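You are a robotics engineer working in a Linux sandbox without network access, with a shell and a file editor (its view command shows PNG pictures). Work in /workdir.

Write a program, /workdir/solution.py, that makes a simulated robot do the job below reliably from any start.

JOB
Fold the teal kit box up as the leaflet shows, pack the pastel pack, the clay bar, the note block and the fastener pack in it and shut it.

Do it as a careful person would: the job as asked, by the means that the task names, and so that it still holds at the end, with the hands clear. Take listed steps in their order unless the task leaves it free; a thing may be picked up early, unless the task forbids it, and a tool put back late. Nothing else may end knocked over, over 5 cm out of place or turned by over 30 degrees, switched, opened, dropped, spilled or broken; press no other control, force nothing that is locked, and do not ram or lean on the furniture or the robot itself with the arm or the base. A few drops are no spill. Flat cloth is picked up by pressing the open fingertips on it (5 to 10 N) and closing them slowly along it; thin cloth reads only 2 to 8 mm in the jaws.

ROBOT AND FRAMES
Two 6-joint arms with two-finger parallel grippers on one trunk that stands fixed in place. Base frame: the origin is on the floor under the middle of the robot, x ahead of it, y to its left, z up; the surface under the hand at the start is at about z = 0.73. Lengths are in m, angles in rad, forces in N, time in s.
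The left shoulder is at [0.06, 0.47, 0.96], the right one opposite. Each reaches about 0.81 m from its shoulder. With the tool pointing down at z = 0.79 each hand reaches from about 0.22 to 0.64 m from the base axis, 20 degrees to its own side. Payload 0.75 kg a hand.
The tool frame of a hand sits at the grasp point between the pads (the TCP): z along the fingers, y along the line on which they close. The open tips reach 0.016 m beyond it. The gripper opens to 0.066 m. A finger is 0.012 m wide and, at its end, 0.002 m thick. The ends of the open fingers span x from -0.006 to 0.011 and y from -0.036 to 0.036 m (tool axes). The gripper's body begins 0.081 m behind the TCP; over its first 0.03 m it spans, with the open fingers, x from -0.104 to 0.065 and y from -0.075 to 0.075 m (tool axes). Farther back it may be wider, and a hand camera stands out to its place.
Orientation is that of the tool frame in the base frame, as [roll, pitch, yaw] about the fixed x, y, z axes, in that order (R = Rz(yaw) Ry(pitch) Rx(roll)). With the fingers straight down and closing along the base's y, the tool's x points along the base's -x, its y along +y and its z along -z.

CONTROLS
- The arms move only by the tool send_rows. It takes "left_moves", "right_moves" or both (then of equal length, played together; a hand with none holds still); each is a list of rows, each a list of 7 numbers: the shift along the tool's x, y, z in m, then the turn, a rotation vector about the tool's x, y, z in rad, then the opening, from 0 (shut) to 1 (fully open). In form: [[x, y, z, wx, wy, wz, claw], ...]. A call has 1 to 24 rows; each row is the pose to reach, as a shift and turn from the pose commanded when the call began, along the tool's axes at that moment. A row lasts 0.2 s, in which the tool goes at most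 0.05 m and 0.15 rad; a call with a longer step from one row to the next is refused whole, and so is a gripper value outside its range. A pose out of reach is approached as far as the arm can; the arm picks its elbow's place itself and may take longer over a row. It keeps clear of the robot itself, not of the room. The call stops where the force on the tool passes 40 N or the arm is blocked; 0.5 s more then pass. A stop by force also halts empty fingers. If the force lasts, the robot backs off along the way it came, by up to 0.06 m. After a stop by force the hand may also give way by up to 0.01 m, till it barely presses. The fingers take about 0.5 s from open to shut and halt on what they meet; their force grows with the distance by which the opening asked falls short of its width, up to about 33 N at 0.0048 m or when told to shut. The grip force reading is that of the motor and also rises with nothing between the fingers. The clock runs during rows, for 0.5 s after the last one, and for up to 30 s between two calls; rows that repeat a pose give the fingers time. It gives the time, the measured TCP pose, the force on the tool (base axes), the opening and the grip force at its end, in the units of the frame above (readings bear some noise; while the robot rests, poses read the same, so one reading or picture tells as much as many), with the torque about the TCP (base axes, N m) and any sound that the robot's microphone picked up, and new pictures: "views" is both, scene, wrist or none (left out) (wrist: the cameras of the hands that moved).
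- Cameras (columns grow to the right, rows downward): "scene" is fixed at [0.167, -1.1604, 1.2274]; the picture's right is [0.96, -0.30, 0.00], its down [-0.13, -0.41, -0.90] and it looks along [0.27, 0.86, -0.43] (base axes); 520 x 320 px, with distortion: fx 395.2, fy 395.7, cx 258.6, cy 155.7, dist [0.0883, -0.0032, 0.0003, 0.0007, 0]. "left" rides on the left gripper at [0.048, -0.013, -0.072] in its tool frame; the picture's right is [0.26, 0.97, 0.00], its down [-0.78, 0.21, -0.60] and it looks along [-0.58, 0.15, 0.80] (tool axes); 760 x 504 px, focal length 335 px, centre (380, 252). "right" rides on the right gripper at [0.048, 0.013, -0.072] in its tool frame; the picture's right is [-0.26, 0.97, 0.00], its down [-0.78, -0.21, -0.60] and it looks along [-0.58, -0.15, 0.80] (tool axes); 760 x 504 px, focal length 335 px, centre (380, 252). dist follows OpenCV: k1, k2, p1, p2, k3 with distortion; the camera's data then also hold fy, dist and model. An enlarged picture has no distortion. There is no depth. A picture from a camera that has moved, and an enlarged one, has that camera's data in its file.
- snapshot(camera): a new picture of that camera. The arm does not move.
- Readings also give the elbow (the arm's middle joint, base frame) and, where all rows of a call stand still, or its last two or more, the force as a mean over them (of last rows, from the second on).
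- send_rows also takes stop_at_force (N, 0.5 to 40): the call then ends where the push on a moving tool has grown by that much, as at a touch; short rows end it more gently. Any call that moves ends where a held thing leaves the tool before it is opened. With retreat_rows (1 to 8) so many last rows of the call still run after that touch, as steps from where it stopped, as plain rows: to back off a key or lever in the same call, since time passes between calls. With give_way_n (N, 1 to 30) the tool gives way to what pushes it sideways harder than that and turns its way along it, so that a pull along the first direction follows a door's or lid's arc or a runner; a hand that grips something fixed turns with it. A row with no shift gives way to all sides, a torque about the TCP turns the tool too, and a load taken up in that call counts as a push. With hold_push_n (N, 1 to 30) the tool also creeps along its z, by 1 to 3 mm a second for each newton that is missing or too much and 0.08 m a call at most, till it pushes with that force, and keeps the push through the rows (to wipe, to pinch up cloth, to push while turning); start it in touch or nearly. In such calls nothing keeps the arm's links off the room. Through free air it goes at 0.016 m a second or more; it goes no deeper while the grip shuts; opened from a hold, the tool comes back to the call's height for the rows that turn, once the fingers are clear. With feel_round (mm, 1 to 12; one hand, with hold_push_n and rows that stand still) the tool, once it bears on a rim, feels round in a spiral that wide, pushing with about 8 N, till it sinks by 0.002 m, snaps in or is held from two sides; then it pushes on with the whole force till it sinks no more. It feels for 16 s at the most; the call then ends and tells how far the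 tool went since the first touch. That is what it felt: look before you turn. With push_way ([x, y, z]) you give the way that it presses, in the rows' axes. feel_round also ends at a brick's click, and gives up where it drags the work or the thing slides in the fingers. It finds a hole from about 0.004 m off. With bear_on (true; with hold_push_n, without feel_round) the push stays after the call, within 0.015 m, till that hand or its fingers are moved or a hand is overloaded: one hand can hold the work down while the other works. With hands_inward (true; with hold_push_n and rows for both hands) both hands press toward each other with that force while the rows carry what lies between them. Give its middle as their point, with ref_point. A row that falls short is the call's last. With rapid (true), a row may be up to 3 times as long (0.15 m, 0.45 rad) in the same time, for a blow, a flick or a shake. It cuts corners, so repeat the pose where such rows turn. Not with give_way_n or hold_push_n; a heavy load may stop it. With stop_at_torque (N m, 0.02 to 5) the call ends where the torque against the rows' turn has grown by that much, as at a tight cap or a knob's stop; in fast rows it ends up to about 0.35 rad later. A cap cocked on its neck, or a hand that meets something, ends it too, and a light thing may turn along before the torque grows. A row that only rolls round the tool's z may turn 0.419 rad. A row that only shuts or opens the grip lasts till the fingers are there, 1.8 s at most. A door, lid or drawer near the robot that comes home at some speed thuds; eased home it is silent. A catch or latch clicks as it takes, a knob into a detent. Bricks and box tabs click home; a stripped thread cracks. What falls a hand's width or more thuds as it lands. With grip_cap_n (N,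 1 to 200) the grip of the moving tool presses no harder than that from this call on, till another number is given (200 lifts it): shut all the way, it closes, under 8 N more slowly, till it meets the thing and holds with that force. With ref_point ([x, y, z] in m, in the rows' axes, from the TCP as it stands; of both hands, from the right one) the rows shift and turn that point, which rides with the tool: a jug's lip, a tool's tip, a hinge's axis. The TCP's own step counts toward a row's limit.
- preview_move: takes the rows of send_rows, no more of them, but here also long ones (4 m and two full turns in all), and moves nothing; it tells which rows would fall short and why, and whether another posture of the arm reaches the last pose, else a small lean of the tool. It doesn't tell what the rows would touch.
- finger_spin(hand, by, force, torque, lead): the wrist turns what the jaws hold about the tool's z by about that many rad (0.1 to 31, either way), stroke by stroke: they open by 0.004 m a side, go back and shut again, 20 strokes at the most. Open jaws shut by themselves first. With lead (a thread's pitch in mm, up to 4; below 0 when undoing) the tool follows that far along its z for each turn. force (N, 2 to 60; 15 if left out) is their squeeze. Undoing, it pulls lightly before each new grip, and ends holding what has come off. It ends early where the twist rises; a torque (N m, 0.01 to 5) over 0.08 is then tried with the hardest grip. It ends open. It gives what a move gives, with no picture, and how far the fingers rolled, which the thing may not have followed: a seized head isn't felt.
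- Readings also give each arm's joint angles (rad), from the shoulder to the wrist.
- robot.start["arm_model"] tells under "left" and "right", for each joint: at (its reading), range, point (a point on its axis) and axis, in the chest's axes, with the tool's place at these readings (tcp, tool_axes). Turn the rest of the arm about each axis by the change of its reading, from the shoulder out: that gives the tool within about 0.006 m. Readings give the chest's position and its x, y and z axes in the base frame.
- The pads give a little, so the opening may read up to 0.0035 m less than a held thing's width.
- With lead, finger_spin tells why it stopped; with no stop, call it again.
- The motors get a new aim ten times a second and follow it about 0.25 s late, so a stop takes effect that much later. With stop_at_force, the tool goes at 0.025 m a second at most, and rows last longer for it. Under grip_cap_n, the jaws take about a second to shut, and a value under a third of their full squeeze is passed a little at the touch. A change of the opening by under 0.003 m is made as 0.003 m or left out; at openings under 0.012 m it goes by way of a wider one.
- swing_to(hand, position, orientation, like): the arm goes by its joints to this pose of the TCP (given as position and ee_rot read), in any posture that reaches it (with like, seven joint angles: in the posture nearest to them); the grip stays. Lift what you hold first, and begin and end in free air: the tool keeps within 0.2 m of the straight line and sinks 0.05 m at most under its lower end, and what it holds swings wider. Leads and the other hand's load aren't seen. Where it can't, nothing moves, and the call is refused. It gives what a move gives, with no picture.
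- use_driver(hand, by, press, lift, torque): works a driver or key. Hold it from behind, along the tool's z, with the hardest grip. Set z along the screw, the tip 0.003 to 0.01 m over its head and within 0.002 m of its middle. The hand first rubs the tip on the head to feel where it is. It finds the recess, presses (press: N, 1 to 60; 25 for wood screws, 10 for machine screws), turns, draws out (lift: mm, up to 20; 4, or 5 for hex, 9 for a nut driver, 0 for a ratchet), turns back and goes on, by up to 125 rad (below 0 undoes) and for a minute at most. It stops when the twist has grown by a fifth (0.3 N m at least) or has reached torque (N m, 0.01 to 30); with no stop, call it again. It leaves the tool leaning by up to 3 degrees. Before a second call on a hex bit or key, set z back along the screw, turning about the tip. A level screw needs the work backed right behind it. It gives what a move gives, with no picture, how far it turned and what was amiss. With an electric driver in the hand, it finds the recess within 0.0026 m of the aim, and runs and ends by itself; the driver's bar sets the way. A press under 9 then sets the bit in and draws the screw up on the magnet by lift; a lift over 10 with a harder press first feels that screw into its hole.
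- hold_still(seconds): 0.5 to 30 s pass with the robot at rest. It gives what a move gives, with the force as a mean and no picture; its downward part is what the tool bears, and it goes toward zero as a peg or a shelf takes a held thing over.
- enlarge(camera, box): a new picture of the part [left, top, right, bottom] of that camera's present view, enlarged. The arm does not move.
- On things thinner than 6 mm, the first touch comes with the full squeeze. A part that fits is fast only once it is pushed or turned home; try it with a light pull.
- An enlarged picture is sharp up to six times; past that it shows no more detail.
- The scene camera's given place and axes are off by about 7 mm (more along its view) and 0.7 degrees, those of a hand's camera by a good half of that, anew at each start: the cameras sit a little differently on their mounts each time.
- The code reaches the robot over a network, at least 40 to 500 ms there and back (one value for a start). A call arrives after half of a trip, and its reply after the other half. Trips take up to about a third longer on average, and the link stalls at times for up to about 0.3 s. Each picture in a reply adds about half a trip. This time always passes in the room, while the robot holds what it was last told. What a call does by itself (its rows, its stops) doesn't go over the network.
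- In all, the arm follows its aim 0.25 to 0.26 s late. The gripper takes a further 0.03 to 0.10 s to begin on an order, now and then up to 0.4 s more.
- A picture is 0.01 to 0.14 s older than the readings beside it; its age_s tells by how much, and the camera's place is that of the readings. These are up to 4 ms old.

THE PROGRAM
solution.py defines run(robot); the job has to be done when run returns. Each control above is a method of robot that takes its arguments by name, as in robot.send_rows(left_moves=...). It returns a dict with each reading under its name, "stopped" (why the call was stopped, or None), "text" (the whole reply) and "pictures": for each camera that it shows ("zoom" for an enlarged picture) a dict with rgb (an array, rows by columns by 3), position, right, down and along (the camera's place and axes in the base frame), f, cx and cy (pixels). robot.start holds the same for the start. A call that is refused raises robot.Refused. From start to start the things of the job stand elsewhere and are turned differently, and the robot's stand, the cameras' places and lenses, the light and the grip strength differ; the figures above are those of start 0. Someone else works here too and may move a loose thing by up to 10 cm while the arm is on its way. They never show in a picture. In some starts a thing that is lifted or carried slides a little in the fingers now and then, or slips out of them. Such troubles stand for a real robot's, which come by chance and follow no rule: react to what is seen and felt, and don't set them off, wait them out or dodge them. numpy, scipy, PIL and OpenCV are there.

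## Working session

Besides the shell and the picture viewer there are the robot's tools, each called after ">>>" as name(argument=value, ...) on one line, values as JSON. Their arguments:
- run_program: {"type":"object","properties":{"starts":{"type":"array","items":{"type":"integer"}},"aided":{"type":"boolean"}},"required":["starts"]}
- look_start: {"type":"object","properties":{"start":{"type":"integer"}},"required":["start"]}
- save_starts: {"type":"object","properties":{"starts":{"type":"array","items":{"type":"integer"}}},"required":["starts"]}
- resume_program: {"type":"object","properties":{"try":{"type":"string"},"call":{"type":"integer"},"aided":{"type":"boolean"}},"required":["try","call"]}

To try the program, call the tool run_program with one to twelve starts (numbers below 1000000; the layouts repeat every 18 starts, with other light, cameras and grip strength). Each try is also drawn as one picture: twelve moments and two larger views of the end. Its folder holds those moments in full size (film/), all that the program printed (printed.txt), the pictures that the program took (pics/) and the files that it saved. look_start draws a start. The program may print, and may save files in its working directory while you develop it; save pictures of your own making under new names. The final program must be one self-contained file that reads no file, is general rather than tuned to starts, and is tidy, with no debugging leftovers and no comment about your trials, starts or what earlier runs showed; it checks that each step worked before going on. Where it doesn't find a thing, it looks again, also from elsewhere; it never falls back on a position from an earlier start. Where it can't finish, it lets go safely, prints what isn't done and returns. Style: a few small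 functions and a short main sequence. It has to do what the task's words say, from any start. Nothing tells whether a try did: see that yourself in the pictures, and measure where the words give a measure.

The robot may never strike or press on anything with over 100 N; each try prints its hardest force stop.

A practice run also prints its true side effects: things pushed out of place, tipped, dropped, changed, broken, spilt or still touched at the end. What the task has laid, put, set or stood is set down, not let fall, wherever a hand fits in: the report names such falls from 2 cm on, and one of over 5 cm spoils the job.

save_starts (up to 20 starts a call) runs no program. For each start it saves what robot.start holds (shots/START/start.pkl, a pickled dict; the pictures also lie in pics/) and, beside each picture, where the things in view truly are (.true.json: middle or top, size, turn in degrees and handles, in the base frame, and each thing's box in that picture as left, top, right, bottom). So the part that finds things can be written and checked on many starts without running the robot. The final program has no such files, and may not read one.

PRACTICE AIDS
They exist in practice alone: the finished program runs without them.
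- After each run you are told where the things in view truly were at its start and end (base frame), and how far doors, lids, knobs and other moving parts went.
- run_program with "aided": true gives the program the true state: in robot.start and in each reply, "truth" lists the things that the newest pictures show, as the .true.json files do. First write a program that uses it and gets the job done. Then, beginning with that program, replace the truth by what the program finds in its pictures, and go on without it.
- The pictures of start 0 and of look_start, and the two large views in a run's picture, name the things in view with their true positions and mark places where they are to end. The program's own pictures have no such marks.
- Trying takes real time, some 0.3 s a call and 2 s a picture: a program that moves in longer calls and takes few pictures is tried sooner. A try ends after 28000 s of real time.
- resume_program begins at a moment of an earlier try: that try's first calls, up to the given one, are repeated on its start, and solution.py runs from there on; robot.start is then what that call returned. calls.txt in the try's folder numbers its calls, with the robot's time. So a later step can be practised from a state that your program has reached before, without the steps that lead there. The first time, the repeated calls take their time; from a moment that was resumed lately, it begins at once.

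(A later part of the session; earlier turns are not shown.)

```bash
cd /workdir && cat src/60_pack.py src/70_main.py dev/debug.py; mkdir -p old/src_067 && cp src/* old/src_067/
```

```text
# ---------------------------------------------------------------- packing

GRIP_HEIGHT, GRIP_FORCE, CARRY_HEIGHT = 7, 5, 62

# The hand that takes a good, its axes in the good's frame, and whether that frame is turned end for end.
Grasp = namedtuple("Grasp", "arm R flip")


def slot_of(box, good):
    x, y, z = box.origin + box.R @ vec(*good.slot, CARD)
    return Place(x, y, box.yaw, z)


def holding(grasp, good, place, gap, height=0):
    return place.pose((0, good.grip, GRIP_HEIGHT + height), grasp.R, gap)


def aligned(place, slot, flip):
    """The good's place, with the turn taken that is nearest to the slot's, or the other one."""
    off = (place.yaw - slot.yaw + 90) % 180 - 90
    return Place(place.x, place.y, slot.yaw + off - 180 * flip * np.sign(off), place.z)


def can_carry(grasp, good, place, slot):
    """Whether the hand gets all the way from the place to the slot without a joint coming to its end."""
    place = aligned(place, slot, grasp.flip)
    way = np.linspace((place.x, place.y, place.yaw, place.z), (slot.x, slot.y, slot.yaw, slot.z), 25)
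    return all(grasp.arm.reaches(holding(grasp, good, Place(*at), 0, height)) for at in way for height in (0, CARRY_HEIGHT))


def choose_grasp(hands, good, place, slot):
    """The grasp with the least lean that brings the good to its slot; the left hand is preferred."""
    leans = sorted([(lean, hands.left) for lean in range(16, 46, 2)] + [(lean, hands.right) for lean in range(12, 30, 2)],
                   key=lambda option: option[0] - 6 * option[1].side)
    for flip in (0, 1):
        for lean, arm in leans:
            for camera in (-90, 90):
                grasp = Grasp(arm, axes(90 * arm.side, lean, camera * arm.side), flip)
                if can_carry(grasp, good, place, slot):
                    return grasp
    raise Failed(f"the {good.name} is out of reach")


def look_closely(hands, box, good, grasp, place):
    """Makes sure from just above it that the good is still there; gives its place."""
    over = holding(grasp, good, place, OPEN, 60)
    hands.swing(grasp.arm, raised(over, 50))
    for aside in (0, -55, 55):
        hands.line(grasp.arm, shifted(over, place.R @ vec(aside, 0, abs(aside) / 2)))
        hands.settle(grasp.arm)
        seen = spot(View(hands, grasp.arm), good, box)
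        if seen and np.linalg.norm(seen.origin - place.origin) < 15:
            return aligned(seen, place, 0)
    raise Failed(f"the {good.name} has been moved")


def pick(hands, box, good, grasp, place):
    """Takes the good gently; in the box there is less room for the jaws."""
    arm, gap = grasp.arm, min(OPEN, good.size[0] + (8 if (np.abs(box.local(place.origin)) < 80).all() else 20))
    hands.line(arm, *[holding(grasp, good, place, gap, height) for height in (50, 22, 0)], speed=10)
    hands.settle(arm, 2)
    hands.stay(arm, 0, 8, grip_cap_n=GRIP_FORCE)
    REP(hands, box, 'gripped')
    if not holds(arm, good):
        raise Failed(f"the {good.name} is not in the jaws")


def holds(arm, good):
    return abs(arm.width + 1 - good.size[0]) < 6


def carry(hands, box, arm, grip):
    """Brings the good over the pose, just high enough to clear the box's walls."""
    hands.line(arm, *[raised(pose, box.z + CARRY_HEIGHT - pose.p[2]) for pose in (arm.pose, grip)], speed=13)
    hands.settle(arm)


def set_down(hands, arm, grip):
    hands.line(arm, raised(grip, 25), speed=10)
    hands.line(arm, raised(grip, -1), speed=4)
    hands.stay(arm, arm.width + 5, 4, grip_cap_n=FULL_GRIP)
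    hands.line(arm, raised(arm.pose, 20), speed=5)
    hands.line(arm, raised(arm.pose, 70))


def put(hands, box, good, grasp):
    """Carries the good to its slot, allows for how it sits in the jaws, and sets it down."""
    arm, slot = grasp.arm, slot_of(box, good)
    grip = holding(grasp, good, slot, 0)
    carry(hands, box, arm, grip)
    REP(hands, box, 'carried')
    if not holds(arm, good):
        raise Failed(f"the {good.name} has slipped out")
    check_unmoved(hands)
    tip = arm.tip(arm.q)[0]
    if held := spot(View(hands, arm), good, box, tip[2] - GRIP_HEIGHT):
        off = slot.local(held.origin + arm.pose.p - tip)[1]
        grip = shifted(grip, box.R @ vec(0, -np.clip(off, -15, 15), 0))
    set_down(hands, arm, grip)


def pack(hands, box, good):
    """Brings a good into its slot, or else back to where it lay."""
    slot, place = slot_of(box, good), find_good(hands, good, box, (380, box.y + 240))
    grasp = choose_grasp(hands, good, place, slot)
    park(hands, hands.right if grasp.arm is hands.left else hands.left)
    place = look_closely(hands, box, good, grasp, aligned(place, slot, grasp.flip))
    pick(hands, box, good, grasp, place)
    try:
        put(hands, box, good, grasp)
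    except Failed:
        if grasp.arm.gap == 0 and holds(grasp.arm, good):
            carry(hands, box, grasp.arm, holding(grasp, good, place, 0))
            set_down(hands, grasp.arm, holding(grasp, good, place, 0))
        raise
    return box


def is_packed(hands, box, good):
    """Whether the good lies in its slot, clear of where the lid's wings and flap come down."""
    place = find_good(hands, good, box, box.origin)
    corners = box.local(place.origin + vec((1, 1, 0), (1, -1, 0), (-1, 1, 0), (-1, -1, 0)) * good.size / 2 @ place.R.T)
    DEBUG("  lies", good.name, slot_of(box, good).local(place.origin), corners.min(0), corners.max(0))
    return (np.linalg.norm(place.origin - slot_of(box, good).origin) < 16
            and np.abs(corners[:, 1]).max() < 76 and corners[:, 0].min() > -50)


# ---------------------------------------------------------------- the job

# What is to be done, where and how; the creases that it may turn (name: range); and how to tell that it is done.
Step = namedtuple("Step", "words station action loose is_done")
SIDES = {1: Station(310, -125, 0, 17), -1: Station(310, -125, 0, 6)}
EARS, FRONT, BACK = Station(375, -102, 0, 7), Station(375, -104, 4.5, 6), Station(329, -100, 0, 9)
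HANDED = {1: "left", -1: "right"}
LID = {"back": (0, 90), "lid": (-12, 96)}


def folded_to(*least):
    return lambda hands, box: all(box.fold(name) > angle for name, angle in least)


def ear_step(name, station, action):
    return Step(f"turn in the {HANDED[name[1]]} {name[0]}", station, action, {name: (-24, 96)}, folded_to((name, 76)))


STEPS = [
    *[Step(f"fold up the {HANDED[s]} side", SIDES[s], partial(fold_side, s=s),
           {("side", s): (0, 100), ("front ear", s): (-30, 0), ("back ear", s): (-30, 0)}, folded_to((("side", s), 76)))
      for s in (-1, 1)],
    *[ear_step(("front ear", s), EARS, partial(twist_ear, end=-1, s=s)) for s in (1, -1)],
    Step("crease the front wall", EARS, crease_front, {"front": (0, 90)}, folded_to(("front", 15))),
    Step("raise the front wall", FRONT, raise_front, {"front": (0, 90)}, folded_to(("front", 40))),
    Step("lock the front wall", FRONT, lock_front, {"front": (0, 90), "top": (0, 96), "inner": (0, 102)},
         lambda hands, box: hands.clicks > 0 and box.fold("front") > 80),
    ear_step(("back ear", 1), BACK, push_ear),
    ear_step(("back ear", -1), BACK, partial(twist_ear, end=1, s=-1)),
    Step("crease the back wall", BACK, crease_back, {"back": (0, 60), "lid": (-10, 20)}, folded_to(("back", 10))),
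    Step("raise the back wall", BACK, raise_back, LID, folded_to(("back", 35), ("lid", 10))),
    *[Step(f"fold the {HANDED[s]} wing", BACK, partial(fold_wing, s=s), {**LID, ("wing", s): (0, 110)},
           folded_to((("wing", s), 82))) for s in (-1, 1)],
    Step("fold the flap", BACK, fold_flap, {**LID, "flap": (0, 100)}, folded_to(("flap", 50))),
    Step("press the front wall home", BACK, press_front, {}, folded_to(("front", 84))),
    *[Step(f"pack the {good.name}", BACK, partial(pack, good=good), {}, partial(is_packed, good=good)) for good in GOODS],
    Step("shut the lid", BACK, shut, LID, lambda hands, box: box.fold("back") + box.fold("lid") > 178),
]


def carry_out(hands, box, step):
    """Works at a step, and looks, until it is done; gives the box as it is then."""
    reason = "it does not stay so"
    for _ in range(5):
        try:
            box = bring(hands, box, step.station)
            park(hands, hands.right)
            box = step.action(hands, box)
        except (Failed, hands.robot.Refused) as error:
            reason = str(error)
            DEBUG("  FAILED", step.words, reason[:150])
            withdraw(hands)
        box = observe(hands, box, step.loose)
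        REP(hands, box, step.words)
        if step.is_done(hands, box):
            return box
    raise Failed(reason)


def begin(hands):
    """Finds the blank and calibrates on it; a blank that was moved meanwhile calls for another go."""
    withdraw(hands)
    for tries_left in (2, 1, 0):
        try:
            return observe(hands, survey(hands), {})
        except Failed:
            if not tries_left:
                raise


def run(robot):
    hands, todo = Hands(robot), list(STEPS)
    try:
        box = begin(hands)
        while todo:
            box = carry_out(hands, box, todo[0])
            todo.pop(0)
    except (Failed, robot.Refused) as error:
        withdraw(hands)
        print(f"Stopped: {error}. Not done: {'; '.join(step.words for step in todo)}.")


# ---- development only
import pickle, base64, time, re, zlib
np.set_printoptions(precision=1,suppress=True,linewidth=200)
ECHO=[False]; TRUTH=[None]; OFFLINE=False
def DEBUG(*a):
    s=' '.join(str(round(float(x),1) if isinstance(x,(float,np.floating)) else x) for x in a)
    if ECHO[0]: print(s)
    if not OFFLINE: open('log.txt','a').write(s+'\n')
class Spy:
    def __init__(s,robot,n=0):
        s._r=robot; s.start=robot.start; s.Refused=robot.Refused; s.n=n; s.truth={}; s.last=robot.start; s._note(robot.start); TRUTH[0]=s
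    def _note(s,r):
        for t in r.get('truth') or []: s.truth[t['name'].replace('teal kit box ','')]=dict(t,n=s.n)
        for l in r['text'].split('\n'):
            if not re.match(r'(clock|left_|right_|chest|left joints|right joints|stops so far|every row|taken)',l) and l.strip() and 'times; it has' not in l: DEBUG('   !',s.n,re.sub('approached as far as the arm can|the arm would ','',l)[:130])
    def __getattr__(s,k):
        def f(**kw):
            r=getattr(s._r,k)(**kw); s.n+=1; s._note(r)
            if 'clock' in r: s.last=r
            return r
        return f
def short(n): return ''.join(w[0] for w in n.split()).upper() if n not in('lid','lid flap','front wall','back wall','wall top','inner wall') else n.split()[-1] if n in('lid flap','wall top') else n.split()[0]
SEEN={}; LOUD=[True]
def rep(H,box,tag,cam=None):
    S=H.robot
    if cam and LOUD[0]: S.snapshot(camera=cam)
    t=S.truth.get('teal kit box'); o=f"[{S.n}] {tag}: "
    o+=' '.join(f"{short(k)}={v['now']:.0f}"+('?' if v['n']<S.n-4 else '') for k,v in sorted(S.truth.items()) if 'now' in v and abs(v["now"]-SEEN.get(k,0))>1.5)
    SEEN.update({k:v["now"] for k,v in S.truth.items() if "now" in v and abs(v["now"]-SEEN.get(k,0))>1.5})
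    if t: o+=' box(%.0f %.0f %.0f y%.0f t%.0f)'%(*(np.array(t['centre'])*1000-box.origin),t['yaw']+90-box.yaw,t['tilt'])
    for a in (H.left,H.right):
        p=a.tip(a.q)[0]; e=box.R.T@(p-a.tip(a.goal)[0]); p=box.local(p)
        if p[2]<140: o+=' |%s %.0f %.0f %.0f e %.0f %.0f %.0f F %.0f %.0f %.0f w%.1f g%.0f'%(a.name[0],*p,*e,*(box.R.T@a.force),a.width,getattr(a,'grip',0))
    DEBUG(o)
def REP(H,box,tag,cam=None): rep(H,box,tag,cam)
def checkpoint(name,H,**st):
    r=H.robot
    open(f'ck_{name}.pkl','wb').write(zlib.compress(pickle.dumps((r.n,H.left.__dict__,H.right.__dict__,H.bare_table,{k:(v.__dict__ if isinstance(v,Box) else v) for k,v in st.items()}))))
    DEBUG('checkpoint',name,'at call',r.n)
def restore(robot):
    n,l,r,bare,st=pickle.loads(zlib.decompress(base64.b64decode(CK))); H=Hands(Spy(robot,n)); H.left.__dict__.update(l); H.right.__dict__.update(r); H.bare_table=bare
    b=Box(0,0,0); b.__dict__.update(st['box']); st['box']=b
    return H,st
def zoom(H,box,p=(0,0,20),half=110):
    if not hasattr(H,'_sc'): H._sc=H.robot.snapshot(camera='scene')['pictures']['scene']
    c=H._sc
    q=((box.origin+box.R@vec(*p))/1000-c['position'])@np.array([c['right'],c['down'],c['along']]).T
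    x,y=q[:2]/q[2]*c['f']+(c['cx'],c['cy']); w=half/1000/q[2]*c['f']
    H.robot.enlarge(camera='scene',box=[int(max(0,x-w*1.6)),int(max(0,y-w)),int(min(520,x+w*1.6)),int(min(320,y+w))])
FITS=[0,0]
def overlay(v,box):
    im=np.ascontiguousarray(v.rgb.astype(np.uint8)); cam=v.camera()
    for c in box.solids():
        if ((c-cam.t)@cam.R[:,2]).min()>5: cv2.polylines(im,[np.round((project(cam,(c[len(c)//2:]+c[:len(c)//2])/2)-.5)*8).astype(np.int32)],True,(255,60,60),1,cv2.LINE_AA,shift=3)
    return im
def pname(k): return k if isinstance(k,str) else short(('left ' if k[1]>0 else 'right ')+k[0].replace('wing','lid wing'))
def DEBUG_FIT(views,box,loose,found,r):
    FITS[0]+=1; n=FITS[0]
    DEBUG(f'  fit{n}: {found.x:.1f} {found.y:.1f} {found.yaw:.1f}',' '.join(f'{pname(k)}={a:.0f}' for k,a in found.folds.items() if k in loose or abs(a-box.fold(k))>2),f'n={(np.abs(r)<1).sum()}/{len(r)}')
    if OFFLINE: return
    cv2.imwrite(f'fit{n:02d}.jpg',np.hstack([overlay(v,found) for v in views])[...,::-1])
    pickle.dump(([(cv2.imencode('.jpg',v.rgb.round().astype(np.uint8),[1,97,cv2.IMWRITE_JPEG_SAMPLING_FACTOR,cv2.IMWRITE_JPEG_SAMPLING_FACTOR_444])[1],tuple(v.camera())) for v in views],box.__dict__,loose),open(f'fit{n:02d}.pkl','wb')); pickle.dump((TRUTH[0].truth,TRUTH[0].n),open(f'fit{n:02d}.truth','wb'))
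def DEBUG_MOVED(n):
    if n>1: DEBUG('  appeared',n)
def DEBUG_SPOT(view,good,hull,x,y,yaw,z,excess):
    FITS[1]+=1; DEBUG(f'  spot{FITS[1]}',view.arm.name,good.name,x,y,yaw,z,excess)
    if not OFFLINE: cv2.imwrite(f'spot{FITS[1]:02d}.jpg',cv2.polylines(view.rgb.astype(np.uint8),[hull],True,(255,0,0))[...,::-1])
def DEBUG_LOG(H,r): pass
```

```bash
cd /workdir && for s in 1 3 6 8; do echo "#### $s"; grep -n "FAILED\|  !\|appeared\|STOPPED\|^== " runs/067_start$s/log.txt | cut -c1-220; done
```

```text
#### 1
5:== 0 fold up the right side
17:== 1 fold up the left side
29:== 2 turn in the left front ear
38:== 3 turn in the right front ear
45:== 4 crease the front wall
47:   ! 293 stopped in row 8 (right hand): the held thing left the tool; the commanded pose is now the measured one
48:  FAILED crease the front wall stopped in row 8 (right hand): the held thing left the tool; the commanded pose is now the measured one
56:== 5 raise the front wall
64:== 6 lock the front wall
72:   ! 412 stopped in row 2 (right hand): the held thing left the tool; the commanded pose is now the measured one
91:   ! 544 heard: click, click
96:== 7 turn in the left back ear
101:  FAILED turn in the left back ear the ear does not give way
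112:  FAILED turn in the left back ear the box does not go where there is room to work on it
120:== 8 turn in the right back ear
127:== 9 crease the back wall
133:== 10 raise the back wall
142:== 11 fold the right wing
153:== 12 fold the left wing
160:== 13 fold the flap
167:== 14 press the front wall home
174:== 15 pack the note block
202:== 16 pack the pastel pack
216:== 17 pack the fastener pack
250:  FAILED pack the fastener pack the fastener pack is not found
288:== 18 pack the clay bar
304:== 19 shut the lid
#### 3
5:== 0 fold up the right side
15:== 1 fold up the left side
31:== 2 turn in the left front ear
40:== 3 turn in the right front ear
47:== 4 crease the front wall
53:== 5 raise the front wall
61:== 6 lock the front wall
84:  FAILED lock the front wall the inner wall has not come down
88:   ! 500 stopped in row 3 (right hand): the force on the tool passed its limit at 43 N (the readings are from after the stop); the commande
96:  FAILED lock the front wall the inner wall has not come down
109:STOPPED 6 the inner wall has not come down
#### 6
5:== 0 fold up the right side
17:== 1 fold up the left side
29:== 2 turn in the left front ear
38:== 3 turn in the right front ear
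45:== 4 crease the front wall
51:== 5 raise the front wall
59:== 6 lock the front wall
68:   ! 372 heard: click, click
74:== 7 turn in the left back ear
82:== 8 turn in the right back ear
89:== 9 crease the back wall
95:== 10 raise the back wall
102:== 11 fold the right wing
109:== 12 fold the left wing
116:== 13 fold the flap
125:== 14 press the front wall home
132:== 15 pack the note block
145:== 16 pack the pastel pack
160:== 17 pack the fastener pack
175:== 18 pack the clay bar
193:== 19 shut the lid
204:   ! 854 stopped in row 2 (right hand): the force on the tool passed its limit at 40 N (the readings are from after the stop); the commande
205:  FAILED shut the lid stopped in row 2 (right hand): the force on the tool passed its limit at 40 N (the readings are from after the stop); the commanded pose is now the me
214:   ! 914 stopped in row 4 (left hand): the force on the tool passed its limit at 43 N (the readings are from after the stop); the commanded
215:  FAILED shut the lid stopped in row 4 (left hand): the force on the tool passed its limit at 43 N (the readings are from after the stop); the commanded pose is now the mea
223:   ! 970 stopped in row 4 (left hand): the force on the tool passed its limit at 41 N (the readings are from after the stop); the commanded
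224:  FAILED shut the lid stopped in row 4 (left hand): the force on the tool passed its limit at 41 N (the readings are from after the stop); the commanded pose is now the mea
261:STOPPED 19 stopped in row 4 (left hand): the force on the tool passed its limit at 41 N (the readings are from after the stop); the commanded pose is now the measured one
#### 8
5:== 0 fold up the right side
15:== 1 fold up the left side
27:== 2 turn in the left front ear
36:== 3 turn in the right front ear
43:== 4 crease the front wall
49:== 5 raise the front wall
57:== 6 lock the front wall
66:   ! 353 heard: click, click
72:== 7 turn in the left back ear
80:== 8 turn in the right back ear
87:== 9 crease the back wall
93:== 10 raise the back wall
100:== 11 fold the right wing
107:== 12 fold the left wing
114:== 13 fold the flap
121:== 14 press the front wall home
128:== 15 pack the note block
135:  FAILED pack the note block the left hand cannot reach [ 357. -142.  740.]
149:  FAILED pack the note block the left hand cannot reach [ 357. -141.  740.]
163:  FAILED pack the note block the left hand cannot reach [ 357. -142.  740.]
182:== 16 pack the pastel pack
196:== 17 pack the fastener pack
216:== 18 pack the clay bar
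234:== 19 shut the lid
```

```bash
cd /workdir && sed -n 1,109p runs/067_start3/log.txt | cut -c1-230
```

```text
calibrated 14 14 0.2 [ 329.  -122.5    6.   731.2   14.5   -3.9   -7.5  -28.9   19.9  -33.    -2.6    0.9   -1.1    0.9    2.1   -0.1   -1.9   -0.5   -4.5   15.1  -12.    27.3   -2.6    1.1   -0.2    3.    -1.9    3.5]
  fit1: 329.1 -121.9 6.0  n=299/309
[58] begin:  box(-5 -1 -0 y-1 t0)
checkpoint 0 at call 58
== 0 fold up the right side
  bring 329.1 -121.9 6.0 to 310 -125
[71] turned: RS=11 box(-5 -2 -0 y-1 t0) |l 7 34 3 e -3 -1 -1 F -3 3 21 w0.0 g0 |r -24 -69 34 e -9 18 1 F -1 -0 -4 w56.0 g0
  fit2: 328.2 -121.0 5.9 RS=12 RFE=4 RBE=0 n=293/301
[82] fold up the right side:  box(-4 -2 1 y-1 t0)
  bring 328.2 -121.0 5.9 to 310 -125
[96] turned: RBE=-12 RFE=-12 RS=141 box(-4 -3 -0 y-1 t0) |l 10 36 3 e -0 1 -1 F -3 10 24 w1.0 g0 |r -15 -47 31 e -0 -2 2 F -1 -8 17 w35.7 g0
  fit3: 328.8 -121.7 5.7 RS=88 RFE=-13 RBE=-13 n=269/294
[109] fold up the right side: RS=87 box(-5 -1 -0 y-1 t0)
checkpoint 1 at call 109
== 1 fold up the left side
  bring 328.8 -121.7 5.7 to 310 -125
  fit4: 314.9 -126.3 -0.4  n=248/272
  bring 314.9 -126.3 -0.4 to 310 -125
[143] turned:  box(-5 -2 -0 y-1 t0) |l -38 66 41 e -23 -21 7 F -3 11 2 w56.0 g0 |r 9 1 5 e -1 1 1 F -2 -4 23 w1.0 g0
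  fit5: 315.2 -126.7 -0.3 LS=-0 LFE=0 LBE=-1 n=248/273
[154] fold up the left side:  box(-5 -1 -0 y-1 t0)
  bring 315.2 -126.7 -0.3 to 310 -125
[167] turned: LS=8 box(-5 -1 -0 y-1 t0) |l -39 69 33 e -24 -17 -0 F -3 5 1 w56.0 g0 |r 8 0 5 e -2 0 1 F -1 -5 25 w1.4 g0
  fit6: 314.9 -127.3 -0.3 LS=8 LFE=0 LBE=-0 n=240/269
[178] fold up the left side:  box(-5 -1 -0 y-1 t0)
  bring 314.9 -127.3 -0.3 to 310 -125
[194] turned: LBE=-8 LFE=-8 LS=140 box(-4 0 -0 y-1 t0) |l -14 47 31 e 1 2 1 F -0 6 13 w36.0 g0 |r 7 -1 5 e -3 -1 1 F -4 -7 26 w1.0 g0
  fit7: 316.0 -126.3 0.0 LS=90 LFE=-12 LBE=-16 n=225/270
[207] fold up the left side: LBE=-14 LFE=-14 LS=88 box(-5 -1 -0 y-0 t0)
checkpoint 2 at call 207
== 2 turn in the left front ear
  bring 316.0 -126.3 0.0 to 375 -102
  fit8: 377.3 -105.0 -0.2  n=258/320
  bring 377.3 -105.0 -0.2 to 375 -102
[239] pinched: LFE=-11 LS=90 box(-0 -2 1 y-1 t0) |l 136 90 5 e -2 -2 1 F -6 7 16 w1.8 g0 |r -101 89 25 e 0 -0 -1 F 2 3 2 w1.8 g33
[242] twisted: LFE=149 box(-0 -2 1 y-1 t0) |l 136 90 5 e -2 -2 1 F -5 5 14 w1.4 g0 |r -25 59 25 e 5 -2 -1 F 5 7 -4 w1.8 g33
  fit9: 377.9 -105.5 -1.5 LFE=88 n=251/305
[256] turn in the left front ear: LFE=89 LS=88 box(-2 -2 1 y-0 t0)
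checkpoint 3 at call 256
== 3 turn in the right front ear
  bring 377.9 -105.5 -1.5 to 375 -102
[271] pinched: back=-2 box(-2 -2 1 y-0 t0) |l 139 90 5 e 1 -2 1 F -2 2 16 w1.0 g0 |r -104 -91 24 e -3 -1 -1 F 2 2 7 w1.8 g34
[274] twisted: RFE=148 box(-2 -2 1 y-0 t0) |l 139 89 5 e 1 -3 1 F -2 2 14 w0.7 g0 |r -27 -59 27 e 3 3 0 F 3 3 -1 w1.8 g33
  fit10: 378.1 -107.7 -1.4 RFE=89 n=275/323
[288] turn in the right front ear: RFE=89 box(-2 -1 1 y-1 t0)
checkpoint 4 at call 288
== 4 crease the front wall
  bring 378.1 -107.7 -1.4 to 375 -102
[303] tipped: front=55 RS=89 box(-30 -1 55 y-1 t56) |l -84 -15 5 e -2 -0 1 F -2 4 20 w1.0 g0 |r -26 -82 92 e -1 -1 -5 F 6 8 -9 w1.8 g32
  fit11: 383.0 -107.8 -1.4 front=29 n=296/333
[318] crease the front wall: front=30 box(-3 -1 1 y-1 t0)
checkpoint 5 at call 318
== 5 raise the front wall
  bring 383.0 -107.8 -1.4 to 375 -104
  fit12: 380.1 -105.5 3.7  n=307/337
  bring 380.1 -105.5 3.7 to 375 -104
[353] turned: back=0 front=91 inner=8 RS=86 top=11 box(-3 -1 -0 y-1 t0) |l 41 20 4 e -1 -0 0 F 0 0 26 w0.7 g0 |r -25 -47 85 e 3 -3 -0 F -8 -4 2 w66.1 g0
  fit13: 379.8 -103.5 3.9 front=49 n=309/362
[365] raise the front wall: front=51 inner=1 top=1 box(-4 -1 -0 y-1 t0)
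checkpoint 6 at call 365
== 6 lock the front wall
  bring 379.8 -103.5 3.9 to 375 -104
[381] (89, 10, 10): front=91 inner=9 LS=86 top=11 box(-3 -2 -0 y-1 t0) |l 42 22 4 e -0 2 0 F -3 7 29 w0.0 g0 |r -81 -42 75 e -0 -2 -2 F -8 -6 2 w49.3 g0
[383] (89, 30, 13): inner=13 LFE=91 RFE=91 top=31 box(-3 -3 -0 y0 t0) |l 42 22 4 e 0 2 0 F -4 6 28 w0.0 g0 |r -70 -42 66 e 1 -2 -2 F -6 -4 4 w60.2 g0
[385] (88, 50, 13): LFE=93 RFE=93 top=53 box(-3 -3 -0 y0 t0) |l 42 21 4 e 0 1 0 F -3 7 29 w0.0 g0 |r -62 -41 54 e 1 -2 -4 F -3 -3 5 w60.2 g1
[387] (87, 67, 13): inner=15 LFE=95 top=66 box(-3 -3 -0 y0 t0) |l 42 21 4 e 0 1 0 F -3 7 30 w0.0 g0 |r -59 -42 45 e -1 -2 -2 F -2 -4 7 w60.5 g1
[389] (87, 84, 13): inner=38 RFE=94 top=68 box(-3 -3 -0 y0 t0) |l 42 21 4 e 0 1 0 F -3 6 30 w0.0 g0 |r -59 -41 31 e -2 -2 -5 F -4 -3 8 w60.2 g0
[391] (88, 96, 17): inner=62 top=65 box(-2 -3 -0 y0 t0) |l 42 21 4 e 0 1 0 F -2 5 29 w0.0 g0 |r -60 -42 20 e -3 -2 -4 F 1 1 6 w60.5 g1
[397] squeezed: inner=117 LFE=90 LS=88 RFE=90 RS=88 top=62 box(-3 -3 -0 y-1 t0) |l 42 21 5 e 0 1 1 F -3 4 29 w0.0 g0 |r -63 -47 5 e -1 -5 -2 F 2 -2 -3 w8.8 g24
[407] press 18 clicks 0:  box(-2 -0 1 y0 t1) |l -60 24 51 e -0 -1 0 F -3 6 23 w1.0 g1 |r -62 -45 6 e -0 -3 -1 F 1 -0 -7 w8.8 g23
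[410] press 26 clicks 0:  box(-2 -0 1 y0 t0) |l -60 24 51 e -0 -1 0 F -2 8 33 w1.0 g1 |r -62 -45 6 e -0 -3 -1 F 1 1 -9 w8.8 g23
  fit14: 378.4 -124.3 1.9 front=50 top=26 inner=39 LS=88 n=434/466
[421] lock the front wall: front=52 inner=70 LFE=88 RFE=88 top=34 box(-5 -2 1 y-1 t0)
  bring 378.4 -124.3 1.9 to 375 -104
  fit15: 379.5 -106.3 3.9  n=420/472
  bring 379.5 -106.3 3.9 to 375 -104
[455] (89, 10, 10): inner=72 box(-5 -2 -0 y-1 t0) |l 40 20 4 e -2 0 0 F -6 9 28 w0.7 g0 |r -55 -41 58 e 3 -1 -1 F -4 -4 3 w49.7 g0
[457] (89, 30, 13): front=40 inner=81 top=39 box(-5 -2 -0 y-1 t0) |l 40 20 4 e -2 0 0 F -4 9 28 w0.7 g0 |r -60 -41 52 e 2 -1 -4 F 1 1 5 w59.5 g0
[459] (88, 50, 13): front=27 inner=57 LFE=82 RFE=85 top=70 box(-5 -2 -0 y-1 t0) |l 41 20 4 e -1 0 0 F -4 6 27 w0.3 g0 |r -63 -41 45 e -5 -1 1 F -16 -12 32 w60.9 g4
[461] (87, 67, 13): front=4 inner=102 LFE=89 RFE=89 top=67 box(-4 -2 -0 y-1 t0) |l 41 20 4 e -1 0 0 F -4 7 29 w0.3 g0 |r -64 -40 25 e -6 -1 -8 F -3 1 6 w59.8 g1
[463] (87, 84, 13): front=-0 inner=118 box(-4 -2 -0 y-1 t0) |l 41 20 4 e -1 0 0 F -4 7 27 w0.3 g0 |r -64 -41 17 e -4 -1 -4 F -4 -2 16 w59.5 g0
[465] (88, 96, 17):  box(-4 -2 -0 y-1 t0) |l 41 20 4 e -1 0 0 F -3 6 26 w0.3 g0 |r -64 -41 17 e -1 -1 4 F -9 -10 31 w59.2 g0
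[471] squeezed: front=14 inner=116 RFE=90 top=64 box(-4 -2 -0 y-1 t0) |l 41 20 4 e -1 0 0 F -3 6 28 w0.7 g0 |r -64 -36 8 e -2 6 1 F 3 6 -3 w1.8 g33
  FAILED lock the front wall the inner wall has not come down
  fit16: 376.7 -104.8 3.8 front=12 top=39 inner=68 n=383/425
[485] lock the front wall: inner=70 RFE=89 RS=86 top=37 box(-3 -1 -0 y-1 t0)
  bring 376.7 -104.8 3.8 to 375 -104
   ! 500 stopped in row 3 (right hand): the force on the tool passed its limit at 43 N (the readings are from after the stop); the commande
[503] (89, 10, 10): front=31 inner=85 LFE=100 RFE=101 RS=89 top=52 box(-2 -1 -0 y-1 t0) |l 41 20 4 e -1 0 0 F 1 -3 20 w1.0 g0 |r -43 -41 53 e 11 -1 18 F -15 -17 30 w50.8 g1
[505] (89, 30, 13): front=11 inner=96 LFE=89 RFE=89 box(-2 -1 -0 y-1 t0) |l 41 20 5 e -1 -0 1 F 1 0 22 w1.0 g0 |r -49 -38 41 e 9 1 8 F 1 -0 2 w59.5 g0
[507] (88, 50, 13): front=-0 inner=107 box(-2 -1 -0 y-1 t0) |l 41 20 5 e -1 -0 1 F 0 -1 20 w1.0 g0 |r -57 -40 29 e 3 -1 2 F 2 1 4 w59.2 g0
[509] (87, 67, 13): inner=123 top=55 box(-2 -1 -0 y-1 t0) |l 41 20 5 e -1 -0 1 F 0 -1 20 w1.0 g0 |r -60 -41 20 e 5 -1 3 F 3 0 5 w59.2 g0
[511] (87, 84, 13): inner=128 box(-2 -1 -0 y-1 t0) |l 41 20 4 e -1 -0 0 F 1 -0 19 w1.0 g0 |r -60 -41 17 e 11 -2 9 F -3 -8 21 w58.4 g0
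[513] (88, 96, 17):  box(-2 -1 -0 y-1 t0) |l 41 20 4 e -1 -0 0 F 1 -1 20 w1.0 g0 |r -61 -42 18 e 17 -2 14 F -2 -12 28 w57.7 g0
[519] squeezed: front=4 inner=104 RFE=91 RS=87 top=47 box(-1 -2 1 y0 t0) |l 42 20 5 e -0 -0 1 F -0 0 20 w1.0 g0 |r -60 -42 10 e 2 0 3 F 4 2 -1 w2.1 g33
  FAILED lock the front wall the inner wall has not come down
  fit17: 377.6 -104.1 4.4 front=11 top=38 inner=74 n=379/419
[533] lock the front wall: front=14 inner=74 RFE=89 top=37 box(-3 -1 1 y-0 t0)
  bring 377.6 -104.1 4.4 to 375 -104
[550] press 18 clicks 0: inner=72 LS=92 top=34 box(1 2 1 y-1 t0) |l -66 28 33 e -6 3 -18 F -2 4 14 w1.8 g0 |r -61 -39 6 e -1 3 -2 F -2 -2 2 w2.4 g7
[553] press 26 clicks 0:  box(1 2 1 y-1 t0) |l -66 28 33 e -6 3 -18 F -0 1 24 w1.4 g0 |r -61 -39 6 e -1 3 -2 F -2 -3 1 w2.4 g8
  fit18: 374.4 -103.0 2.2 front=11 top=23 inner=79 n=364/410
[564] lock the front wall: inner=70 LS=88 box(-3 -1 1 y-0 t0)
  bring 374.4 -103.0 2.2 to 375 -104
[583] press 18 clicks 0: LS=92 top=32 box(2 3 -0 y-0 t0) |l -65 30 34 e -5 5 -17 F 1 -4 15 w1.0 g0 |r -59 -38 8 e 1 4 -0 F -2 -4 2 w2.4 g8
[586] press 26 clicks 0:  box(2 3 -0 y-0 t0) |l -66 30 34 e -6 5 -17 F 3 -6 23 w1.0 g0 |r -59 -38 8 e 1 4 -0 F -2 -3 2 w2.4 g8
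  fit19: 374.0 -99.6 1.4 front=5 top=54 inner=49 n=346/396
[597] lock the front wall: inner=68 LS=88 box(-2 -1 1 y-0 t0)
STOPPED 6 the inner wall has not come down
```

```bash
cd /workdir && sed -n 95,131p runs/067_start6/log.txt | cut -c1-230; echo ...; sed -n 186,226p runs/067_start6/log.txt | cut -c1-230; echo; sed -n '/== 19/,$p' runs/067_start2/log.txt | cut -c1-230
```

```text
== 10 raise the back wall
  bring 336.5 -97.5 -1.4 to 329 -100
[505] turned: back=91 lid=14 box(3 -5 -2 y0 t0) |l -17 11 5 e -2 -1 1 F -4 6 29 w1.8 g0 |r 25 -95 136 e 1 0 -2 F 10 6 -2 w40.3 g2
[508] pinched: lid=7 box(2 -6 -2 y-1 t0) |l -17 10 5 e -2 -2 1 F -3 5 27 w1.8 g0 |r 54 -103 136 e -0 0 -1 F 7 6 -0 w2.2 g21
  fit19: 335.4 -99.6 -2.4 back=47 lid=23 n=299/365
[522] raise the back wall: back=47 lid=24 box(3 -2 -2 y0 t0)
checkpoint 11 at call 522
== 11 fold the right wing
  bring 335.4 -99.6 -2.4 to 329 -100
[536] pinched: inner=97 lid=31 box(3 -3 -1 y0 t0) |l -63 39 30 e -0 -1 -1 F -1 1 11 w8.6 g14 |r 83 -103 129 e 0 0 -2 F 7 5 -0 w2.2 g22
[539] twisted: back=55 lid=15 flap=-23 RLW=152 box(2 -4 0 y-1 t1) |l -64 40 30 e -1 -0 -1 F -1 3 13 w9.0 g14 |r 111 -59 128 e 6 -7 -0 F -8 -15 0 w4.3 g22
  fit20: 333.9 -98.3 -3.0 back=48 lid=16 RLW=96 n=344/408
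[554] fold the right wing: back=47 lid=18 flap=-1 RLW=91 box(3 -3 -2 y1 t0)
checkpoint 12 at call 554
== 12 fold the left wing
  bring 333.9 -98.3 -3.0 to 329 -100
[574] pinched: back=62 lid=31 box(3 -4 -1 y-0 t0) |l -63 40 29 e 0 -0 -2 F -2 3 12 w8.6 g15 |r 82 102 131 e -0 -1 -0 F -8 -13 0 w2.2 g22
[577] twisted: back=59 LLW=153 lid=13 flap=-29 box(3 -4 -1 y1 t0) |l -63 39 29 e -0 -1 -2 F -0 0 9 w8.6 g16 |r 105 56 131 e -0 4 3 F -5 0 2 w4.0 g21
  fit21: 332.2 -97.0 -4.3 back=48 lid=19 LLW=92 n=330/402
[592] fold the left wing: back=47 LLW=92 lid=21 flap=0 box(3 -3 -2 y0 t0)
checkpoint 13 at call 592
== 13 fold the flap
  bring 332.2 -97.0 -4.3 to 329 -100
  fit22: 334.4 -96.9 -2.2 back=44 RLW=93 n=336/418
  bring 334.4 -96.9 -2.2 to 329 -100
[625] pinched: back=40? lid=29 RLW=87 box(5 -4 -1 y0 t0) |l -62 39 30 e 1 -1 -1 F -1 5 12 w8.6 g14
[627] twisted: back=-0 lid=14 flap=124 box(4 -4 -2 y0 t0) |l -62 39 30 e 1 -1 -1 F -0 3 11 w8.6 g14 |r 223 -10 39 e 3 0 4 F 4 1 3 w2.2 g22
  fit23: 333.1 -97.5 -2.6 back=17 lid=19 flap=66 n=334/406
[641] fold the flap: back=16 lid=20 flap=63 top=81 box(3 -2 -2 y1 t0)
checkpoint 14 at call 641
== 14 press the front wall home
  bring 333.1 -97.5 -2.6 to 329 -100
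[650] press 18 clicks 2:  box(3 -3 -2 y1 t0) |l -60 25 49 e -0 0 -2 F -3 5 22 w2.5 g2
[653] press 26 clicks 2: inner=94 top=86 box(3 -3 -1 y1 t0) |l -61 25 48 e -1 0 -3 F -1 2 32 w2.5 g1
  fit24: 332.5 -97.5 -2.5  n=332/403
[662] press the front wall home:  box(3 -3 -2 y0 t0)
checkpoint 15 at call 662
...
  spot27 left clay bar 337.2 -92.5 87.9 787.7 [-27.6 -56.3]
  spot28 left clay bar 311.2 -73.7 87.4 787.7 [ 0.4 -7.8]
  fit28: 330.1 -98.2 -2.3  n=327/402
[804] pack the clay bar:  box(3 -3 -2 y0 t0)
  spot29 right clay bar 308.4 -70.0 88.0 735.8 [0.8 0.8]
  lies clay bar [-2.8 -2.6  0. ] [-37.9  -7.7   3. ] [-7.6 62.5  3. ]
checkpoint 19 at call 807
== 19 shut the lid
  bring 330.1 -98.2 -2.3 to 329 -100
[828] turned: back=60 lid=37 box(4 -5 -2 y0 t0) |l -63 39 30 e 0 -1 -1 F -2 3 12 w9.0 g14
[830] half: lid=48 box(4 -5 -2 y0 t0) |l -63 39 30 e 0 -1 -1 F -2 3 12 w9.0 g14 |r -35 -15 126 e 10 1 8 F 8 3 7 w65.9 g0
[841] stop: back=88 lid=46 flap=105 RLW=81 box(-13 -6 -2 y-52 t0) |l 82 25 31 e -0 -0 -2 F 10 -8 -4 w1.8 g0 |r -48 -12 115 e 6 3 10 F 2 1 6 w65.9 g0
[843] tuck: LS=91 flap=130 box(-11 -2 -2 y-42 t0) |l 87 29 30 e 5 4 -3 F 9 -4 -4 w1.4 g0 |r -35 -11 112 e 1 4 10 F -8 -8 17 w42.1 g18
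[845] tuck: flap=132 RLW=74 box(-9 -2 -2 y-41 t0) |l 88 30 31 e 6 5 -2 F 8 -4 -5 w1.4 g0 |r -29 -7 106 e 3 9 19 F -7 -6 30 w43.6 g13
[847] tuck: flap=134 box(-8 -2 -2 y-41 t0) |l 87 31 30 e 5 6 -3 F 8 1 -4 w0.7 g0 |r -22 -3 100 e 6 13 25 F -9 -7 31 w47.2 g12
[849] tuck:  box(-8 -2 -2 y-41 t0) |l 88 32 30 e 6 7 -3 F 7 1 -4 w0.7 g0 |r -17 -0 94 e 10 15 31 F -7 -7 36 w51.8 g14
[851] tuck: flap=130 box(-10 -4 -2 y-39 t0) |l 87 31 31 e 5 6 -2 F 7 0 -3 w1.1 g0 |r -14 -3 83 e 14 13 28 F -4 -5 34 w64.1 g20
[853] tuck:  box(-9 -7 -2 y-37 t0) |l 88 32 31 e 6 7 -2 F 6 -2 -3 w1.4 g0 |r -13 -5 85 e 22 10 28 F -4 -10 30 w65.9 g17
   ! 854 stopped in row 2 (right hand): the force on the tool passed its limit at 40 N (the readings are from after the stop); the commande
  FAILED shut the lid stopped in row 2 (right hand): the force on the tool passed its limit at 40 N (the readings are from after the stop); the commanded pose is now the me
  fit29: 311.6 -106.2 -29.3 back=34 lid=38 flap=70 n=75/174
  fit30: 311.2 -104.2 -32.6 back=42 lid=26 flap=78 n=353/462
[875] shut the lid: back=45 lid=23 flap=78 RS=89 box(4 -3 -2 y1 t0)
  bring 311.2 -104.2 -32.6 to 329 -100
  fit31: 336.3 -102.2 -1.6 lid=28 LLW=97 RS=99 RLW=89 n=326/457
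  bring 336.3 -102.2 -1.6 to 329 -100
[906] turned: back=66 inner=96 lid=30 RS=92? box(4 -3 -2 y2 t0) |l -63 38 31 e -0 -2 -0 F -2 3 11 w9.0 g14
[908] half: lid=44 box(4 -3 -1 y2 t0) |l -63 38 31 e 0 -2 -0 F -1 3 10 w9.0 g14 |r -38 -15 124 e 7 0 6 F 8 5 4 w65.9 g0
   ! 914 stopped in row 4 (left hand): the force on the tool passed its limit at 43 N (the readings are from after the stop); the commanded
  FAILED shut the lid stopped in row 4 (left hand): the force on the tool passed its limit at 43 N (the readings are from after the stop); the commanded pose is now the mea
  fit32: 326.8 -121.1 -75.4 front=89 back=43 lid=27 flap=79 LLW=92 RLW=81 n=240/336
[930] shut the lid: back=47 lid=23 RS=89 top=84 box(4 -3 -2 y0 t0)
  bring 326.8 -121.1 -75.4 to 329 -100
  fit33: 333.8 -98.7 -0.8 front=92 back=40 LLW=94 n=318/466
  bring 333.8 -98.7 -0.8 to 329 -100
[962] turned: back=66 lid=29 RS=92? box(4 -3 -2 y1 t0) |l -62 38 30 e 1 -2 -1 F -1 3 13 w9.0 g14
[964] half: back=91 lid=44 box(4 -3 -1 y1 t0) |l -62 38 30 e 1 -2 -1 F -1 2 11 w9.0 g14 |r -38 -15 124 e 7 0 6 F 8 5 4 w65.9 g1
   ! 970 stopped in row 4 (left hand): the force on the tool passed its limit at 41 N (the readings are from after the stop); the commanded
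  FAILED shut the lid stopped in row 4 (left hand): the force on the tool passed its limit at 41 N (the readings are from after the stop); the commanded pose is now the mea
  fit34: 320.6 -116.1 -70.2 back=42 lid=29 LS=92 LLW=88 RS=96 n=297/368
[986] shut the lid: back=47 lid=24 RLW=72 RS=88 box(6 -3 -2 y0 t0)

== 19 shut the lid
  bring 327.2 -96.0 -1.8 to 329 -100
[860] turned: back=58 lid=38 box(-3 -5 0 y-0 t0) |l -62 38 30 e 1 -2 -1 F -0 3 11 w8.8 g19
[862] half: lid=53 box(-3 -5 0 y-0 t0) |l -62 38 30 e 1 -2 -1 F -1 2 11 w8.8 g19 |r -46 -17 118 e -0 -1 -0 F 5 4 -1 w65.9 g0
[870] stop: back=91 box(-5 -4 0 y-0 t0) |l 83 24 33 e 1 -1 -0 F 9 -9 -5 w1.5 g0 |r -53 -16 108 e 1 -0 3 F 3 2 1 w65.9 g0
[872] tuck: back=88 lid=59 flap=73 box(-8 -4 0 y-2 t0) |l 83 24 33 e 1 -1 0 F 6 -5 -4 w1.3 g0 |r -38 -14 102 e -2 1 0 F -5 -5 2 w33.7 g1
[874] tuck: lid=63 flap=91 box(-8 -5 0 y-2 t0) |l 82 23 34 e -0 -2 1 F 9 -7 -4 w1.3 g0 |r -35 -14 88 e -3 1 1 F -1 0 5 w40.5 g2
[876] tuck: lid=68 flap=114 box(-7 -5 0 y-1 t0) |l 81 24 34 e -1 -1 1 F 8 -3 -4 w1.0 g0 |r -29 -16 75 e -1 -0 1 F -3 1 4 w44.0 g2
[878] tuck: lid=74 box(-6 -5 0 y-1 t0) |l 81 24 34 e -1 -1 1 F 8 -3 -2 w0.8 g0 |r -28 -17 63 e -1 -1 0 F -2 -0 5 w47.5 g2
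[880] tuck: lid=79 flap=111 box(-6 -5 0 y-0 t0) |l 80 24 35 e -2 -1 2 F 3 -1 -2 w0.8 g0 |r -29 -17 56 e -2 -1 1 F -6 -4 8 w51.5 g3
[882] tuck: back=90 lid=81 flap=95 box(-8 -5 0 y-1 t0) |l 80 23 35 e -2 -2 2 F 6 -6 -3 w1.5 g0 |r -34 -17 55 e 1 -2 -2 F -3 -4 4 w61.7 g0
[884] tuck: lid=87 flap=92 box(-9 -5 0 y-1 t0) |l 80 24 35 e -2 -1 2 F 4 -3 -3 w1.5 g0 |r -38 -18 54 e 0 -2 -2 F -3 -4 3 w65.9 g0
[886] tuck: lid=89 box(-9 -5 0 y-1 t0) |l 80 24 35 e -2 -1 2 F 3 -3 -2 w1.5 g0 |r -38 -18 52 e -0 -2 -2 F -3 -5 3 w65.8 g1
[889] level: lid=93 flap=87 box(-9 -5 0 y-1 t0) |l 98 57 120 e 1 0 -1 F 8 -7 -3 w1.5 g0 |r -38 -18 48 e 0 -2 -2 F -1 -2 3 w65.7 g0
  fit28: 322.1 -98.2 -2.4 back=89 lid=90 RS=95 n=353/417
[901] shut the lid: back=87 LBE=90 flap=85 box(-4 -3 0 y-1 t0)
checkpoint 20 at call 901
```

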